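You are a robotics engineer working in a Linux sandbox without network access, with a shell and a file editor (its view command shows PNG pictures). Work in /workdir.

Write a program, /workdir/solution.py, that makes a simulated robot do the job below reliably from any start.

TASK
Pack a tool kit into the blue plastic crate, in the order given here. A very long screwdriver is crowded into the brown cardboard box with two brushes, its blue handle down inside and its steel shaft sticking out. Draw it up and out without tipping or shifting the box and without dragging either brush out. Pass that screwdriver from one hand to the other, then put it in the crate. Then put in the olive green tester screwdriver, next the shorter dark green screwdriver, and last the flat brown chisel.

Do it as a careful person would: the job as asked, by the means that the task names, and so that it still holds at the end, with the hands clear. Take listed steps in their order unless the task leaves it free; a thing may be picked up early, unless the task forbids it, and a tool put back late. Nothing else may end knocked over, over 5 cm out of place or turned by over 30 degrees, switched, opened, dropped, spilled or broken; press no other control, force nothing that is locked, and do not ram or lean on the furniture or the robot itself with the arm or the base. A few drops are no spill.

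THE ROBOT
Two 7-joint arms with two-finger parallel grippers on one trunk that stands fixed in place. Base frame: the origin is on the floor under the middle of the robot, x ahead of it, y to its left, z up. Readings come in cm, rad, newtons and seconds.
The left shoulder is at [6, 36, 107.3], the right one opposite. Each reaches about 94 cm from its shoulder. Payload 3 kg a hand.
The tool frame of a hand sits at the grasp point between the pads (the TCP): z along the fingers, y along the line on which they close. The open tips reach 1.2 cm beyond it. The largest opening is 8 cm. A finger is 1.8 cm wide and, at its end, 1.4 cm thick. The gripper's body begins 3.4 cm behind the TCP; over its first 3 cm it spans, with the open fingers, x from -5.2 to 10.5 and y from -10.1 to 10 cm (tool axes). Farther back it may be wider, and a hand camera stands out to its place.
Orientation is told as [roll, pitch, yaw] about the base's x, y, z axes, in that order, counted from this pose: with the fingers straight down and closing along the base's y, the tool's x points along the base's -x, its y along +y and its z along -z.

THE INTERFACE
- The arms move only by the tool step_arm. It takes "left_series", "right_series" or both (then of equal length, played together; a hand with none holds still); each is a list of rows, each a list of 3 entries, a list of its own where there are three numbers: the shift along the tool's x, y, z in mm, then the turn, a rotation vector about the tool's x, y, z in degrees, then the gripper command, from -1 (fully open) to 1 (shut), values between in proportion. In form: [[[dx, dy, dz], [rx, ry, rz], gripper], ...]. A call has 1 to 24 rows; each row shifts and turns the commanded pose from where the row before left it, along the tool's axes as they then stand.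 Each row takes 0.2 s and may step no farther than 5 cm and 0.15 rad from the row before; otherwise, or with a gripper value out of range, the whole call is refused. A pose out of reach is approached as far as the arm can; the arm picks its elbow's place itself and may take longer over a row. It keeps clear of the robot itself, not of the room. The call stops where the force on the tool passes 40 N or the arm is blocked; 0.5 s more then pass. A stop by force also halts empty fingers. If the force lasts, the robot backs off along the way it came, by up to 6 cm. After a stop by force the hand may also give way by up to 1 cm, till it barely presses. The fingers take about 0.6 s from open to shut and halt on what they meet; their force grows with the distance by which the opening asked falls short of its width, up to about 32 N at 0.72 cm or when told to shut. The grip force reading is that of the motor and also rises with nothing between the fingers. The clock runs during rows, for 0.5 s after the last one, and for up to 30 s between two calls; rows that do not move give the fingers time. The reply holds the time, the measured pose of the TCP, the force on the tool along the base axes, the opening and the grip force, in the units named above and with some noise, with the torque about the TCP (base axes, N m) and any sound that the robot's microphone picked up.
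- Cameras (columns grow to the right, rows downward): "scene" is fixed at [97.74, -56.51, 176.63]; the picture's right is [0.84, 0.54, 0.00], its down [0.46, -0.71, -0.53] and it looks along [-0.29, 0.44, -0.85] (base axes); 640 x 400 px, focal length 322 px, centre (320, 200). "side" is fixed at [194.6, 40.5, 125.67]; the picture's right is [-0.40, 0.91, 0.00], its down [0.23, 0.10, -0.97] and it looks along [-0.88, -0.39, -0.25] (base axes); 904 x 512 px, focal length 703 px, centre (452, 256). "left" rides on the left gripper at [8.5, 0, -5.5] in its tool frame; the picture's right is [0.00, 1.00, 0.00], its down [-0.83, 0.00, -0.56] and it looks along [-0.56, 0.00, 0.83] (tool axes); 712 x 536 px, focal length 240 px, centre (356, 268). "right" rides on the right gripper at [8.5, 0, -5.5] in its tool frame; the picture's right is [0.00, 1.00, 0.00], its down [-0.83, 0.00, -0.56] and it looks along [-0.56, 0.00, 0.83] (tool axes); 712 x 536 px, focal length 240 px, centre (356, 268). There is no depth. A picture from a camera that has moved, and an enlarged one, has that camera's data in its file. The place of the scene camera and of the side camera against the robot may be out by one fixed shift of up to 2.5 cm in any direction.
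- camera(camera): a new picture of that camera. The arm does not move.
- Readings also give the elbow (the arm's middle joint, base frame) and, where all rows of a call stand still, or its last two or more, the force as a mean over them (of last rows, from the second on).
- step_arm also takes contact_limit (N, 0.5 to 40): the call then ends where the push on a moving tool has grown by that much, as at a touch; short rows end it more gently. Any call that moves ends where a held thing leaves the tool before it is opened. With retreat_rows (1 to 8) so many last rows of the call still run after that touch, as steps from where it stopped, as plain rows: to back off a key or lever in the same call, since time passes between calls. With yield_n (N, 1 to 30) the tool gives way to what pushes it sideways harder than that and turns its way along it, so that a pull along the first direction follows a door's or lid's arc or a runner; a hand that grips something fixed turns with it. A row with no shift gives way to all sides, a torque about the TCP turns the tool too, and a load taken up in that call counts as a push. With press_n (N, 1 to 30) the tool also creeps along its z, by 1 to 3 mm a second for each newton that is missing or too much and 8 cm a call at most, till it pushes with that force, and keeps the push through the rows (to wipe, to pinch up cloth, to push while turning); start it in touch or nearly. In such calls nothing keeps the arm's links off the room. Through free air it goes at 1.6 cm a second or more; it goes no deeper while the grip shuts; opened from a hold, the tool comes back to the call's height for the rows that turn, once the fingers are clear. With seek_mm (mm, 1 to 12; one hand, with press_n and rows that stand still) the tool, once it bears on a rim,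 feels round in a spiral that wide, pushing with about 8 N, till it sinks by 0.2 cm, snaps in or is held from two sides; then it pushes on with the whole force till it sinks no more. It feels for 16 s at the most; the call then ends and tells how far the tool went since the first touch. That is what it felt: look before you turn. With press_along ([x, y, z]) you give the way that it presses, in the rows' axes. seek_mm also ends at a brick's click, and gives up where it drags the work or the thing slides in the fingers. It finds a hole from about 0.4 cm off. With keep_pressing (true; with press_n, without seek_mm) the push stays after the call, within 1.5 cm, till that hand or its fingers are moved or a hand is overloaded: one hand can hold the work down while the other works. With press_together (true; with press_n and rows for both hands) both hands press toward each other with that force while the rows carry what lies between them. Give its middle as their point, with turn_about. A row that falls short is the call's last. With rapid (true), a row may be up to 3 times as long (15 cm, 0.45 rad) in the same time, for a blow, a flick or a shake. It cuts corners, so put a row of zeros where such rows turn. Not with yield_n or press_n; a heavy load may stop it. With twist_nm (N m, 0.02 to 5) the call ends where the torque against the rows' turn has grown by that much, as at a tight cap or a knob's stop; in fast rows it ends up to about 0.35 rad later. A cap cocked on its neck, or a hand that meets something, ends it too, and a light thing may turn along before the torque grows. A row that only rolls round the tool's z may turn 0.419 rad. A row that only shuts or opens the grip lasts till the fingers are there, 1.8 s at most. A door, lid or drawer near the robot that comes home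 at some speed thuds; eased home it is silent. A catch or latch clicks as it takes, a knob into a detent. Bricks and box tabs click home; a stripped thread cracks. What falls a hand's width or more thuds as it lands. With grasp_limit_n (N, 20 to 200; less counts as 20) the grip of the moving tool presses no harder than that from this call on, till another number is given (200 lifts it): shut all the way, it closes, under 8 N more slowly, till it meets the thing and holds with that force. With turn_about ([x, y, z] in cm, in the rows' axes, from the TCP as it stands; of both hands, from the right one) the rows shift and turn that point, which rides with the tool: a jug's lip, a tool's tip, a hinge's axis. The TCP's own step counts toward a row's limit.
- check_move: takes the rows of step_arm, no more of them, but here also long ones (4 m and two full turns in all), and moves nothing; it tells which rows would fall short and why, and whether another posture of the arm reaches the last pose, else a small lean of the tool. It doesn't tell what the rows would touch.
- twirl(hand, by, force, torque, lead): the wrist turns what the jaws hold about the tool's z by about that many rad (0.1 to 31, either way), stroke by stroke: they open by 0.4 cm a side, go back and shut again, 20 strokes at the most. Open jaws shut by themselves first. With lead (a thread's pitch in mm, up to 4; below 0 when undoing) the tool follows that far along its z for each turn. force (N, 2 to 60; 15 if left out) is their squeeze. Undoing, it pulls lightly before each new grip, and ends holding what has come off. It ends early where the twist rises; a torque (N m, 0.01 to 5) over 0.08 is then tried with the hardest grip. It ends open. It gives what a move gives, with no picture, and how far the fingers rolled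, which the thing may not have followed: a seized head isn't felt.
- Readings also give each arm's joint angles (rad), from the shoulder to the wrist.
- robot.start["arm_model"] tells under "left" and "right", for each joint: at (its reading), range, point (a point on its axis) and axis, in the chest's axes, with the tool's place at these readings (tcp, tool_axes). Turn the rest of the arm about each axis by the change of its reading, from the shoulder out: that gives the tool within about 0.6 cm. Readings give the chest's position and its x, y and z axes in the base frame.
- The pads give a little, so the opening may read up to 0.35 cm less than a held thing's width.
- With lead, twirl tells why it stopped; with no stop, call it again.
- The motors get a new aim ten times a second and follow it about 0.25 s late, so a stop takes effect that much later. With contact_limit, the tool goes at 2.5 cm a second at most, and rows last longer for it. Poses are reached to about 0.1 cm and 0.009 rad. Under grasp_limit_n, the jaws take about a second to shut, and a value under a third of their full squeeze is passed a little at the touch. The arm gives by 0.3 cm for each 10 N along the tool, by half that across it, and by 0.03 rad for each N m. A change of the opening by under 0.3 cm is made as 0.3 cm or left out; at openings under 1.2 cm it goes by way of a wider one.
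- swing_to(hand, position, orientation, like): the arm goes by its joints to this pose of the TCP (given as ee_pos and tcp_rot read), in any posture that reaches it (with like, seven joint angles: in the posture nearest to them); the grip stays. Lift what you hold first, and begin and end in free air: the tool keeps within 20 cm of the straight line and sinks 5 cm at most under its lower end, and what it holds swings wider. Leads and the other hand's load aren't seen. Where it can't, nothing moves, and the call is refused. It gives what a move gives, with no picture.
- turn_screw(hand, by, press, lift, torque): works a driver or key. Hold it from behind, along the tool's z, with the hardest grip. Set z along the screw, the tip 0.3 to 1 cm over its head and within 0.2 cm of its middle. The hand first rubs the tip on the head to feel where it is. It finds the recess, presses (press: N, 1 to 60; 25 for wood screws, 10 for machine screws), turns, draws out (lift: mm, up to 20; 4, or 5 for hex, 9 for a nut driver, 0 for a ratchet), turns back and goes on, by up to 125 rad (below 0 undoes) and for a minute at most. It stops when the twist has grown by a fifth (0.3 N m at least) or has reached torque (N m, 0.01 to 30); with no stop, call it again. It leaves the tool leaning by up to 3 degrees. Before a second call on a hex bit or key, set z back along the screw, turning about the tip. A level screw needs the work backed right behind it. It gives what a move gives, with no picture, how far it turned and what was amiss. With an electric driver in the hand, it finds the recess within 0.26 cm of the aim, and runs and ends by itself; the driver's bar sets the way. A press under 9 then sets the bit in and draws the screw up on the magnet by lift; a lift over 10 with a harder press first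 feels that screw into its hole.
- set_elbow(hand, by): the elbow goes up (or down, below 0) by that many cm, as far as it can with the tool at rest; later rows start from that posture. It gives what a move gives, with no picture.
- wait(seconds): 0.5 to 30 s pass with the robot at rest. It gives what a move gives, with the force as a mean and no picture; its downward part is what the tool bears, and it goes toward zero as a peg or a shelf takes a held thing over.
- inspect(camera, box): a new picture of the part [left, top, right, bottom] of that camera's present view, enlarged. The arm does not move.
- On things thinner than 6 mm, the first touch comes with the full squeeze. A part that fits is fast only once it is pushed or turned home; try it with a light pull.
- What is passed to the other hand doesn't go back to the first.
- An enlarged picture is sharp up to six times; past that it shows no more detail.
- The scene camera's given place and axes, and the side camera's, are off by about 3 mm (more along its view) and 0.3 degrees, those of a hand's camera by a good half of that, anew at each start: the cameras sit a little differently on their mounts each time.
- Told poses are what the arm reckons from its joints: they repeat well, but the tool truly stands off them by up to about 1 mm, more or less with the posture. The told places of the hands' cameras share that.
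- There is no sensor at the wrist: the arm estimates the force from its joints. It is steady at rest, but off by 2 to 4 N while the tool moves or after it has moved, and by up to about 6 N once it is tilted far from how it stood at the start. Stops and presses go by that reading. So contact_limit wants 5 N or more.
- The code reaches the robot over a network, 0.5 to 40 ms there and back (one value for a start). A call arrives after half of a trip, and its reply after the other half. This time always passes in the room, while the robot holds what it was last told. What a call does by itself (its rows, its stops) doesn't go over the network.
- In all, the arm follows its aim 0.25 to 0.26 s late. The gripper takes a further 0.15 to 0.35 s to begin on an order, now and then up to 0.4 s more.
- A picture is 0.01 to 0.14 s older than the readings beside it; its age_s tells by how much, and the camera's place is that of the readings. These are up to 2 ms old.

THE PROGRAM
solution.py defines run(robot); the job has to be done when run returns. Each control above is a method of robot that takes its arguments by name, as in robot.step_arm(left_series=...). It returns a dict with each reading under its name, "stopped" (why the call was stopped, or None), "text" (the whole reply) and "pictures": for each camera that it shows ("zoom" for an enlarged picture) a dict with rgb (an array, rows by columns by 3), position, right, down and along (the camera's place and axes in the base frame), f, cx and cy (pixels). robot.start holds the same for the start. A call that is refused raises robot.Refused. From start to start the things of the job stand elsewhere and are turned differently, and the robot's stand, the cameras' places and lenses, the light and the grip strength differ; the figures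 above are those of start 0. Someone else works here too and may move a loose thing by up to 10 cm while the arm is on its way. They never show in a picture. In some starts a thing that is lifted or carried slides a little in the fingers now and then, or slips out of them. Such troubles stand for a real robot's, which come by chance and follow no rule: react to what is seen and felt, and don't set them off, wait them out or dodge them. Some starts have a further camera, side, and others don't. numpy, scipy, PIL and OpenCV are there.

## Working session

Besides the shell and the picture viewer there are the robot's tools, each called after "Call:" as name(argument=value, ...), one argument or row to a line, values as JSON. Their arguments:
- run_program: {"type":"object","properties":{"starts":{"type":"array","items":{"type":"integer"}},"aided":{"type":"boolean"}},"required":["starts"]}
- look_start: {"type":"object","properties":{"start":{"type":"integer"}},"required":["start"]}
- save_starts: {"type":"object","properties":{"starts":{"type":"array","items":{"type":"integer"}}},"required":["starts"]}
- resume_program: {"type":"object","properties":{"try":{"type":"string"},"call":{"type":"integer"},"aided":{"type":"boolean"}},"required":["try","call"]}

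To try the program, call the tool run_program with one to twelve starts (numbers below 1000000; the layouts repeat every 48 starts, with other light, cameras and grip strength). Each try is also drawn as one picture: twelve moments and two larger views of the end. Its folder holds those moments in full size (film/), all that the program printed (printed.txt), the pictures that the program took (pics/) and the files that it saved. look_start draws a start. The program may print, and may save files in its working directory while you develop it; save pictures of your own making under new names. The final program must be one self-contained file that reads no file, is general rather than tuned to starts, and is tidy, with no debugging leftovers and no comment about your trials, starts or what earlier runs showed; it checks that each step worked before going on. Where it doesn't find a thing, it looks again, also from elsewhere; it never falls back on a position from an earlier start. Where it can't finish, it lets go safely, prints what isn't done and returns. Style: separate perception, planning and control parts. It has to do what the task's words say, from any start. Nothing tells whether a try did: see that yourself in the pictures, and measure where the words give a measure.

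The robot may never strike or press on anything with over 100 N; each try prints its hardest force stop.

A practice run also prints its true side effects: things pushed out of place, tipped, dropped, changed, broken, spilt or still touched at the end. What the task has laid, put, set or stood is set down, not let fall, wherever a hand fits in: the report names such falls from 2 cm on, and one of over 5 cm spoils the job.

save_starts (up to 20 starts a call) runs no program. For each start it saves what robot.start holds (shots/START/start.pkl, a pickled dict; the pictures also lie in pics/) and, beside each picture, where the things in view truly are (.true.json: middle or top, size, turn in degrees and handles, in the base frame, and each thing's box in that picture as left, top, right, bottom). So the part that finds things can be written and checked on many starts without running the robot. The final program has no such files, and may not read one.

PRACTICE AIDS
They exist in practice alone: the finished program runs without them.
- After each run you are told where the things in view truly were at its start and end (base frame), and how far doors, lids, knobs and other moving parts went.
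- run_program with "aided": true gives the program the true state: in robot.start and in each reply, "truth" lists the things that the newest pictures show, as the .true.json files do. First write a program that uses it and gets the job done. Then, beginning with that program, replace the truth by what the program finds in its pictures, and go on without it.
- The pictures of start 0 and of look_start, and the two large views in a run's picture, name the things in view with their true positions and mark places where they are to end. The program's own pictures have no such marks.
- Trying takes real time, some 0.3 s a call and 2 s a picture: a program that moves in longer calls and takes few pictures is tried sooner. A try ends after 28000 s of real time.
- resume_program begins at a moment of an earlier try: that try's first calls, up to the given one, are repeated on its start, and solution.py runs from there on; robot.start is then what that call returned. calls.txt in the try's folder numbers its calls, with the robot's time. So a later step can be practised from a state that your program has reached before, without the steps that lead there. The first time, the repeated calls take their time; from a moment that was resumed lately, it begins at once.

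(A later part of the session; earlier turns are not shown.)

```bash
cd /workdir && ls -la . src dev runs && cat src/a_models.py
```

```text
.:
total 124
drwxr-xr-x  8 agent agent  4096 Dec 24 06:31 .
drwxr-xr-x 22 root  root   4096 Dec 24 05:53 ..
drwxr-xr-x  2 agent agent  4096 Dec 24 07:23 dev
drwxr-xr-x  2 agent agent  4096 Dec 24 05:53 pics
drwxr-xr-x 26 agent agent  4096 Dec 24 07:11 runs
drwxr-xr-x 62 agent agent  4096 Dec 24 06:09 shots
-rw-r--r--  1 agent agent 89872 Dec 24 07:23 solution.py
drwxr-xr-x  2 agent agent  4096 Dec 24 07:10 src
drwxr-xr-x  3 agent agent  4096 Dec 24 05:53 start0

dev:
total 122248
drwxr-xr-x 2 agent agent     4096 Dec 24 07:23 .
drwxr-xr-x 8 agent agent     4096 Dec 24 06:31 ..
-rw-r--r-- 1 agent agent      883 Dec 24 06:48 arm0.py
-rw-r--r-- 1 agent agent     1545 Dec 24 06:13 base.py
-rw-r--r-- 1 agent agent      310 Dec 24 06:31 build.py
-rw-r--r-- 1 agent agent  7519452 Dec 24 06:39 cloud150.pkl
-rw-r--r-- 1 agent agent  7688796 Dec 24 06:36 cloud162.pkl
-rw-r--r-- 1 agent agent  9383316 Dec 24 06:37 cloud164.pkl
-rw-r--r-- 1 agent agent  8141532 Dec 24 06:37 cloud170.pkl
-rw-r--r-- 1 agent agent  8959344 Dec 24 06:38 cloud180.pkl
-rw-r--r-- 1 agent agent  9448584 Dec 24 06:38 cloud181.pkl
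-rw-r--r-- 1 agent agent    84563 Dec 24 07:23 core.py
-rw-r--r-- 1 agent agent     1018 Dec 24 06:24 crops.py
-rw-r--r-- 1 agent agent      353 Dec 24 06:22 data.py
-rw-r--r-- 1 agent agent      318 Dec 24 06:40 draw.py
-rw-r--r-- 1 agent agent      396 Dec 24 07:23 ed.py
-rw-r--r-- 1 agent agent  3210019 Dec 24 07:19 m1.png
-rw-r--r-- 1 agent agent      793 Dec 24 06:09 mont.py
-rw-r--r-- 1 agent agent      293 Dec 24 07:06 prof.py
-rw-r--r-- 1 agent agent 11045240 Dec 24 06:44 room150.pkl
-rw-r--r-- 1 agent agent 10804915 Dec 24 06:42 room162.pkl
-rw-r--r-- 1 agent agent 12711977 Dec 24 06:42 room164.pkl
-rw-r--r-- 1 agent agent 12480401 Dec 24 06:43 room170.pkl
-rw-r--r-- 1 agent agent 12285825 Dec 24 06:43 room180.pkl
-rw-r--r-- 1 agent agent 11309649 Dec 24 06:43 room181.pkl
-rw-r--r-- 1 agent agent      367 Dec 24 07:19 show.py
-rw-r--r-- 1 agent agent     3382 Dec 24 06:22 st.py
-rw-r--r-- 1 agent agent     2001 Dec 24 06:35 t_col.py
-rw-r--r-- 1 agent agent     3048 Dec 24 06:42 t_perc.py
-rw-r--r-- 1 agent agent     2963 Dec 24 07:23 t_plan.py
-rw-r--r-- 1 agent agent      963 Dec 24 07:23 t_route.py
-rw-r--r-- 1 agent agent      875 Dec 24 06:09 tab.py
-rw-r--r-- 1 agent agent     1801 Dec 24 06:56 x_hold.py
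-rw-r--r-- 1 agent agent     5307 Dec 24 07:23 x_log.py

runs:
total 104
drwxr-xr-x 26 agent agent 4096 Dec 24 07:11 .
drwxr-xr-x  8 agent agent 4096 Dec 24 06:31 ..
drwxr-xr-x  3 agent agent 4096 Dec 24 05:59 002_start1
drwxr-xr-x  4 agent agent 4096 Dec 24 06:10 005_start0
drwxr-xr-x  4 agent agent 4096 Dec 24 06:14 006_start0
drwxr-xr-x  4 agent agent 4096 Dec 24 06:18 007_start100
drwxr-xr-x  4 agent agent 4096 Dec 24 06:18 007_start102
drwxr-xr-x  4 agent agent 4096 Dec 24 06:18 007_start114
drwxr-xr-x  4 agent agent 4096 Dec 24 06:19 007_start116
drwxr-xr-x  4 agent agent 4096 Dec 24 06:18 007_start118
drwxr-xr-x  4 agent agent 4096 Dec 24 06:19 007_start122
drwxr-xr-x  4 agent agent 4096 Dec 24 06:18 007_start123
drwxr-xr-x  4 agent agent 4096 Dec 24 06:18 007_start130
drwxr-xr-x  4 agent agent 4096 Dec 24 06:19 007_start132
drwxr-xr-x  4 agent agent 4096 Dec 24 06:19 007_start133
drwxr-xr-x  4 agent agent 4096 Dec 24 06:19 007_start140
drwxr-xr-x  4 agent agent 4096 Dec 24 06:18 007_start99
drwxr-xr-x  4 agent agent 4096 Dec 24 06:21 008_start150
drwxr-xr-x  4 agent agent 4096 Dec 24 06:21 008_start162
drwxr-xr-x  4 agent agent 4096 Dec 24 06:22 008_start164
drwxr-xr-x  4 agent agent 4096 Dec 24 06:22 008_start170
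drwxr-xr-x  4 agent agent 4096 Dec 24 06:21 008_start180
drwxr-xr-x  4 agent agent 4096 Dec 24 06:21 008_start181
drwxr-xr-x  4 agent agent 4096 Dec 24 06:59 009_start11
drwxr-xr-x  4 agent agent 4096 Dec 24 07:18 010_start11
drwxr-xr-x  4 agent agent 4096 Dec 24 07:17 010_start14

src:
total 96
drwxr-xr-x 2 agent agent  4096 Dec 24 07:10 .
drwxr-xr-x 8 agent agent  4096 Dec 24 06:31 ..
-rw-r--r-- 1 agent agent 16149 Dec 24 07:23 a_models.py
-rw-r--r-- 1 agent agent 28173 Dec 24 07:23 b_perception.py
-rw-r--r-- 1 agent agent 20266 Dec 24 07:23 c_planning.py
-rw-r--r-- 1 agent agent  5880 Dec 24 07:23 d_control.py
-rw-r--r-- 1 agent agent 14095 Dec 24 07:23 e_job.py
"""Packs a tool kit into the blue crate with two arms.

Parts: geometry and models, perception, planning, control, and the job itself.
Lengths are in cm, angles in rad, poses are 4x4 matrices in the base frame.
"""
import itertools
from contextlib import suppress
from dataclasses import dataclass

import cv2
import numpy as np
from scipy import ndimage, spatial
from scipy.spatial.transform import Rotation

# =============================================================================
# Geometry and models
# =============================================================================

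EX, EY, EZ = np.eye(3)
FINGERS_DOWN = np.diag([-1.0, 1.0, -1.0])
OTHER = {"left": "right", "right": "left"}
SIDE = {"left": 1.0, "right": -1.0}

CRATE_SIZE = np.array([40.0, 30.0, 17.0])
CRATE_WALL = 1.9
CRATE_FLOOR = 1.2
BOX_SIZE = np.array([17.0, 13.0, 15.0])

FULL_OPENING = 8.0
TIP_REACH = 1.2
PAD_HALF_WIDTH = 0.9
PAD_THICKNESS = 1.4
CAMERA_PLACE = np.array([8.5, 0.0, -5.5])
CAMERA_AIM = np.array([-0.56, 0.0, 0.83])


class Setback(Exception):
    """A step did not work; the job may look again and retry it."""


class Halt(Exception):
    """The job cannot go on."""


def dot(a, b):
    return np.einsum("...k,...k->...", a, b)[..., None]


def unit(v):
    return v / np.maximum(np.sqrt(dot(v, v)), 1e-9)


def wrap(angle):
    return (angle + np.pi) % (2 * np.pi) - np.pi


def spin(axis, angle=1.0):
    """Rotation matrices about an axis, or from rotation vectors."""
    vec = np.asarray(axis, float) * np.asarray(angle, float)[..., None]
    return Rotation.from_rotvec(vec.reshape(-1, 3)).as_matrix().reshape(vec.shape + (3,))


def pose(rot=np.eye(3), pos=(0.0, 0.0, 0.0)):
    rot, pos = np.asarray(rot, float), np.asarray(pos, float)
    out = np.zeros(np.broadcast_shapes(rot.shape[:-2], pos.shape[:-1]) + (4, 4))
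    out[..., :3, :3], out[..., :3, 3], out[..., 3, 3] = rot, pos, 1.0
    return out


def shifted(T, by):
    return pose(T[..., :3, :3], T[..., :3, 3] + by)


def inverse(T):
    return np.linalg.inv(T)


def carry(T, points):
    """Points (m, 3) of the frame(s) T, told in the outer frame."""
    return points @ np.swapaxes(T[..., :3, :3], -1, -2) + T[..., None, :3, 3]


def heading(T):
    return np.arctan2(T[..., 1, 0], T[..., 0, 0])


def gap(A, B):
    """Distance and angle between two poses."""
    turn = Rotation.from_matrix(A[:3, :3].T @ B[:3, :3]).magnitude()
    return np.linalg.norm(A[:3, 3] - B[:3, 3]), turn


def hand_pose(pos, yaw=0.0, pitch=0.0):
    return pose(spin(EZ, yaw) @ spin(EY, pitch) @ FINGERS_DOWN, pos)


def coordinates(T):
    """A hand's pose as position, tilt (two numbers) and yaw; paths are straight in these."""
    tilt = unit(np.cross(-EZ, T[:3, 2])) * np.arccos(np.clip(-T[2, 2], -1, 1))
    return np.r_[T[:3, 3], tilt[:2], heading(spin(-tilt) @ T[:3, :3] @ FINGERS_DOWN)]


def from_coordinates(c):
    return pose(spin(c[..., [3, 4, 5]] * (1, 1, 0)) @ spin(EZ, c[..., 5]) @ FINGERS_DOWN, c[..., :3])


def leg_size(a, b):
    """The distance and, at most, the angle between two sets of coordinates."""
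    return np.linalg.norm(b[:3] - a[:3]), np.linalg.norm(b[3:5] - a[3:5]) + abs(b[5] - a[5])


def combinations(*axes):
    """Every combination of the values, as one flat array for each axis."""
    return [g.ravel() for g in np.meshgrid(*axes, indexing="ij")]


def corners(low, high):
    return np.array(list(itertools.product(*zip(low, high))), float)


def chain(a, b, radius, step=None):
    """Balls (x, y, z, radius) that fill a rod from a to b."""
    a, b = np.asarray(a, float), np.asarray(b, float)
    count = int(np.ceil(np.linalg.norm(b - a) / (step or max(radius, 0.8)))) + 1
    return np.c_[np.linspace(a, b, count), np.full(count, radius)]


def finger_balls():
    """The shut fingers, in the tool frame."""
    balls = []
    for side, x in itertools.product((-1, 1), (-0.3, 0.3)):
        balls.append(chain((x, side * 0.7, 0.5), (x, side * 0.7, -0.6), 0.7, 1.1))
        balls.append(chain((x, side * 1.4, -1.5), (x, side * 1.9, -3.0), 0.8, 1.6))
    return np.vstack(balls)


def palm_balls():
    """The gripper's body, its camera and the flange, in the tool frame."""
    balls = [chain((0, -8, z), (0, 8, z), 2.3) for z in (-5.8, -8.2, -10.6)]
    balls += [chain((0, -4, z), (0, 4, z), 3.1) for z in (-6.7, -9.0)]
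    for x in (-1.0, 1.0):
        balls.append(chain((x, -9, -4.6), (x, 9, -4.6), 1.2, 1.5))
        for y in (-1.0, 1.0):
            balls.append(chain((x, 9.1 * y, -6.0), (x, 9.1 * y, -11.7), 1.2, 1.5))
        balls.append(chain((-4.2, x, -5.3), (-4.2, x, -7.6), 1.05))
    balls.append(chain((8.7, 0, -5.8), (8.8, 0, -6.4), 2.0))
    balls.append(chain((7.0, 0, -7.2), (3.0, 0, -9.2), 0.9, 1.5))
    balls.append(chain((0, -6.8, -13), (0, 6.8, -13), 2.7))
    balls.append(chain((0, 0, -13.2), (0, 0, -24), 4.7, 2.7))
    return np.vstack(balls)


FINGERS = len(finger_balls())
HAND = np.vstack([finger_balls(), palm_balls()])


def hand_balls(opening):
    """The fingers, then the palm, in the tool frame."""
    spread = np.zeros(HAND.shape)
    spread[:FINGERS, 1] = np.sign(HAND[:FINGERS, 1]) / 2
    return HAND + spread * np.asarray(opening)[..., None, None]


def place_balls(T, balls):
    """Balls (m, 4) of the frame(s) T, told in the outer frame."""
    mapping = np.zeros(T.shape[:-2] + (5, 4))
    mapping[..., [0, 1, 2, 4], :3], mapping[..., 3, 3] = np.swapaxes(T[..., :3, :], -1, -2), 1.0
    return np.concatenate([balls, np.ones_like(balls[..., :1])], -1) @ mapping


def fingertip_depth(rot, opening):
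    """How far the fingertips reach below the TCP when the hand is turned by rot."""
    x, y, z = np.moveaxis(rot[..., 2, :], -1, 0)
    return PAD_HALF_WIDTH * np.abs(x) + (opening / 2 + PAD_THICKNESS) * np.abs(y) - TIP_REACH * z


class Arm:
    """The posture that an arm takes, with its elbow up, for poses of its hand."""

    def __init__(self, hand, model, chest):
        points = carry(chest, np.array(model["point"]))
        axes = np.array(model["axis"]) @ chest[:3, :3].T
        tcp = chest @ pose(np.array(model["tool_axes"]).T, model["tcp"])
        self.inward = SIDE[hand]
        self.shoulder, elbow, wrist = points[[1, 3, 4]]
        self.upper, self.fore = np.linalg.norm([elbow - self.shoulder, wrist - elbow], axis=1)
        self.crank = np.arccos(abs(unit(wrist - elbow) @ axes[4]))
        x, y, z = (wrist - tcp[:3, 3]) @ tcp[:3, :3]
        self.back, self.aside = -z, np.hypot(x, y)
        low, high = model["range"][6]
        way = np.sign(axes[6] @ tcp[:3, 2])
        self.roll_middle = np.arctan2(y, x) - way * ((low + high) / 2 - model["at"][6])
        self.roll_range = (high - low) / 2

    def posture(self, T):
        """The balls of the arm, and how far it is from the limits of reach, roll and wrist (cm)."""
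        z = T[..., :3, 2]
        neck = T[..., :3, 3] - z * self.back
        forearm = line = unit(neck - self.shoulder)
        for _ in range(4):
            lead = forearm + 0.1 * line
            offset = unit(z * dot(lead, z) - lead)
            wrist = neck + offset * self.aside
            span = np.linalg.norm(wrist - self.shoulder, axis=-1, keepdims=True)
            line = (wrist - self.shoulder) / span
            up = unit(EZ - line * line[..., 2:])
            bend = np.arccos(np.clip((self.fore ** 2 + span ** 2 - self.upper ** 2) / (2 * self.fore * span), -1, 1))
            forearm = line * np.cos(bend + self.crank) - up * np.sin(bend + self.crank)
        elbow = wrist - self.fore * (line * np.cos(bend) - up * np.sin(bend))
        hinge = np.cross(offset, z)
        bulge = hinge * self.inward
        roll = np.arctan2(dot(offset, T[..., :3, 1]), dot(offset, T[..., :3, 0]))
        limits = np.concatenate([self.upper + self.fore - span,
                                 10 * (self.roll_range - np.abs(wrap(roll - self.roll_middle))),
                                 10 * dot(np.cross(z, forearm), np.cross(line, up))], -1)
        rods = ((neck, wrist, 4.8, 4), (wrist - bulge * 0.8, wrist + bulge * 8, 4.9, 5),
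                (wrist + bulge * 8 - forearm * 4, wrist + bulge * 5 - forearm * 18, 4.7, 4),
                (wrist - forearm * 20, wrist - forearm * 34, 6.2, 4), (elbow, self.shoulder, 9.0, 4))
        centres = np.concatenate([np.linspace(a, np.broadcast_to(b, a.shape), n, axis=-2) for a, b, _, n in rods], -2)
        radii = np.concatenate([np.full(n, radius) for _, _, radius, n in rods])
        return np.concatenate([centres, np.broadcast_to(radii[:, None], centres.shape[:-1] + (1,))], -1), limits


@dataclass(frozen=True)
class Tool:
    """A tool of the kit. Its frame sits on its axis at the butt, x toward the tip."""
    name: str
    colour: str
    profile: tuple      # (distance from the butt, half width)
    handle: float       # length of the coloured part
    lying: float        # height of the butt's axis when the tool lies
    slope: float        # dip of the axis toward the tip when it lies
    balance: float      # distance of the centre of mass from the butt
    grips: tuple        # stretches (from, to, width) at which it may be held
    flat: bool = False

    @property
    def length(self):
        return self.profile[-1][0]

    def radius(self, s):
        return np.interp(s, *zip(*self.profile))

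    def grip_near(self, s):
        """The nearest place to s at which the tool may be held, and its width there."""
        start, end, width = np.array(self.grips).T
        stretch = np.searchsorted((end[:-1] + start[1:]) / 2, s)
        return np.clip(s, start[stretch], end[stretch]), width[stretch]

    def distance(self, T, points):
        """Signed distance of points to the tool at the pose T."""
        x, y, z = local_axes(points, T)
        s = np.clip(x, 0, self.length)
        return np.sqrt((x - s) ** 2 + y * y + z * z) - self.radius(s)

    def balls(self):
        s = np.linspace(0, self.length, int(self.length / 0.9))
        r = np.full_like(s, self.lying) if self.flat else self.radius(s)
        s = np.clip(s, r, self.length - r)
        offsets = (-1, 1) if self.flat else (0,)
        return np.vstack([np.c_[s, k * (self.radius(s) - r), 0 * s, r] for k in offsets])

    def lying_at(self, middle, yaw, level):
        """The pose of the tool lying on a level with its middle over (x, y)."""
        rot = spin(EZ, yaw) @ spin(EY, self.slope)
        butt = np.asarray(middle)[..., :2] - rot[..., :2, 0] * self.length / 2
        return pose(rot, np.concatenate([butt, np.full_like(butt[..., :1], level + self.lying)], -1))

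    def point(self, T, s=None):
        """The point of the axis at s from the butt; the middle if s is left out."""
        s = self.length / 2 if s is None else np.asarray(s)[..., None]
        return T[..., :3, 3] + T[..., :3, 0] * s


LONG = Tool("long screwdriver", "blue",
            ((0, 1.05), (0.5, 1.52), (1.3, 1.52), (2.0, 1.15), (6.8, 1.55), (7.9, 1.05),
             (8.9, 1.2), (9.4, 0.95), (9.8, 0.7), (9.9, 0.33), (36.8, 0.33)),
            9.4, 1.65, 0.035, 11.0, ((2.2, 7.0, 2.9), (12.0, 28.0, 0.65)))
TESTER = Tool("tester screwdriver", "olive",
              ((0, 0.42), (0.3, 0.68), (4.6, 0.7), (5.2, 0.46), (5.9, 0.56), (6.4, 0.3),
               (6.5, 0.18), (11.8, 0.18)), 6.4, 0.71, 0.0, 4.0, ((1.5, 4.2, 1.35),))
SHORT = Tool("short screwdriver", "green",
             ((0, 0.45), (0.3, 0.72), (4.0, 0.76), (4.6, 0.5), (5.2, 0.62), (5.6, 0.35),
              (5.7, 0.17), (10.2, 0.17)), 5.6, 0.76, 0.0, 3.3, ((1.4, 3.6, 1.45),))
CHISEL = Tool("chisel", "brown", ((0, 1.05), (10.2, 1.05)), 10.2, 0.55, 0.0, 5.1,
              ((3.0, 7.2, 2.15),), flat=True)
KIT = (LONG, TESTER, SHORT, CHISEL)


@dataclass
class Hold:
    """A tool in a hand; grip is the tool's pose in the hand's frame."""
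    hand: str
    tool: Tool
    grip: np.ndarray

    @property
    def place(self):
        """How far from the butt the fingers hold the tool."""
        return -dot(self.grip[..., :3, 3], self.grip[..., :3, 0])[..., 0]

    @property
    def width(self):
        return self.tool.grip_near(self.place)[1]

    @property
    def lever(self):
        """How far the tool's farther end is from the fingers."""
        return np.maximum(self.place, self.tool.length - self.place)

    def balls(self, tcp, swing=0.0):
        """The tool's balls, swollen by what a swing about the fingers would sweep."""
        balls = place_balls(tcp @ self.grip, self.tool.balls())
        if swing:
            balls[..., 3] += swing * np.linalg.norm(balls[..., :3] - tcp[..., None, :3, 3], axis=-1)
        return balls

    def ends(self):
        return self.tool.point(self.grip, [0, self.tool.length])


def local_axes(points, T):
    """The x, y and z of points in the frame T."""
    local = T[:3, :3].T @ points.reshape(-1, 3).T - (T[:3, 3] @ T[:3, :3])[:, None]
    return local.astype(np.float32).reshape((3,) + points.shape[:-1])


def corner_distance(a, b):
    """Signed distance to the region in which two signed distances are both negative."""
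    return np.sqrt(np.maximum(a, 0) ** 2 + np.maximum(b, 0) ** 2) + np.minimum(np.maximum(a, b), 0)


def block_distance(points, T, size, wall=np.inf):
    """Signed distance to a block that stands on the origin of T, or to its four walls."""
    x, y, z = local_axes(points, T)
    x, y = np.abs(x) - float(size[0] / 2), np.abs(y) - float(size[1] / 2)
    return corner_distance(np.maximum(corner_distance(x, y), -np.maximum(x, y) - wall), z - float(size[2]))


def within(points, T, size, margin=0.0):
    """Whether points lie over the footprint of a block."""
    x, y, _ = local_axes(points, T)
    return (np.abs(x) < size[0] / 2 + margin) & (np.abs(y) < size[1] / 2 + margin)


class Room:
    """What is known of the bench and of the things on it."""
    CELL = 0.6

    def __init__(self, level, outline, crate, box, clutter, brush):
        self.level, self.outline, self.crate, self.box = level, outline, crate, box
        self.clutter, self.brush = clutter, brush
        self.tools = {}
        self.origin = np.array([*outline.min(0) - 5, level])
        shape = np.ceil(np.array([*np.ptp(outline, axis=0) + 10, 50]) / self.CELL).astype(int)
        free = np.ones(shape, bool)
        cells = np.round((clutter - self.origin) / self.CELL).astype(int)
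        free[tuple(cells[((cells > 0) & (cells < shape - 1)).all(1)].T)] = False
        self.field = np.full(shape, 99, np.float32)
        if not free.all():
            self.field[:] = ndimage.distance_transform_edt(free, self.CELL)

    def distance(self, points):
        """Distance to the crate's walls, the box and the clutter."""
        cells = (local_axes(points, pose(pos=self.origin)) / self.CELL + 0.5).astype(int)
        out = np.minimum(self.field.take(np.ravel_multi_index(cells, self.field.shape, mode="clip")),
                         block_distance(points, self.crate, CRATE_SIZE, CRATE_WALL))
        if self.box is not None:
            out = np.minimum(out, block_distance(points, self.box, BOX_SIZE))
        return out

    def relevel(self, by):
        """Raises the bench with all that is on it."""
        self.level += by
        self.origin[2] += by
        for T in (self.crate, self.box, *self.tools.values()):
            if T is not None:
                T[2, 3] += by

    def tool_distance(self, points, but):
        """Distance to the tools that lie about, all but one."""
        out = np.full(points.shape[:-1], 99.0)
        for tool, T in self.tools.items():
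            if tool is not but:
                out = np.minimum(out, tool.distance(T, points))
        return out

    def in_crate(self, points):
        return within(points, self.crate, CRATE_SIZE, -CRATE_WALL / 2)

    def floor(self, points):
        """Height of the surface under the points."""
        return self.level + CRATE_FLOOR * self.in_crate(points)

    def inland(self, points):
        """How far the points lie inside the bench's edge."""
        edges = unit(np.roll(self.outline, -1, 0) - self.outline)
        normals = np.c_[-edges[:, 1], edges[:, 0]]
        return (points[..., :2] @ normals.T - (self.outline * normals).sum(1)).min(-1)
```

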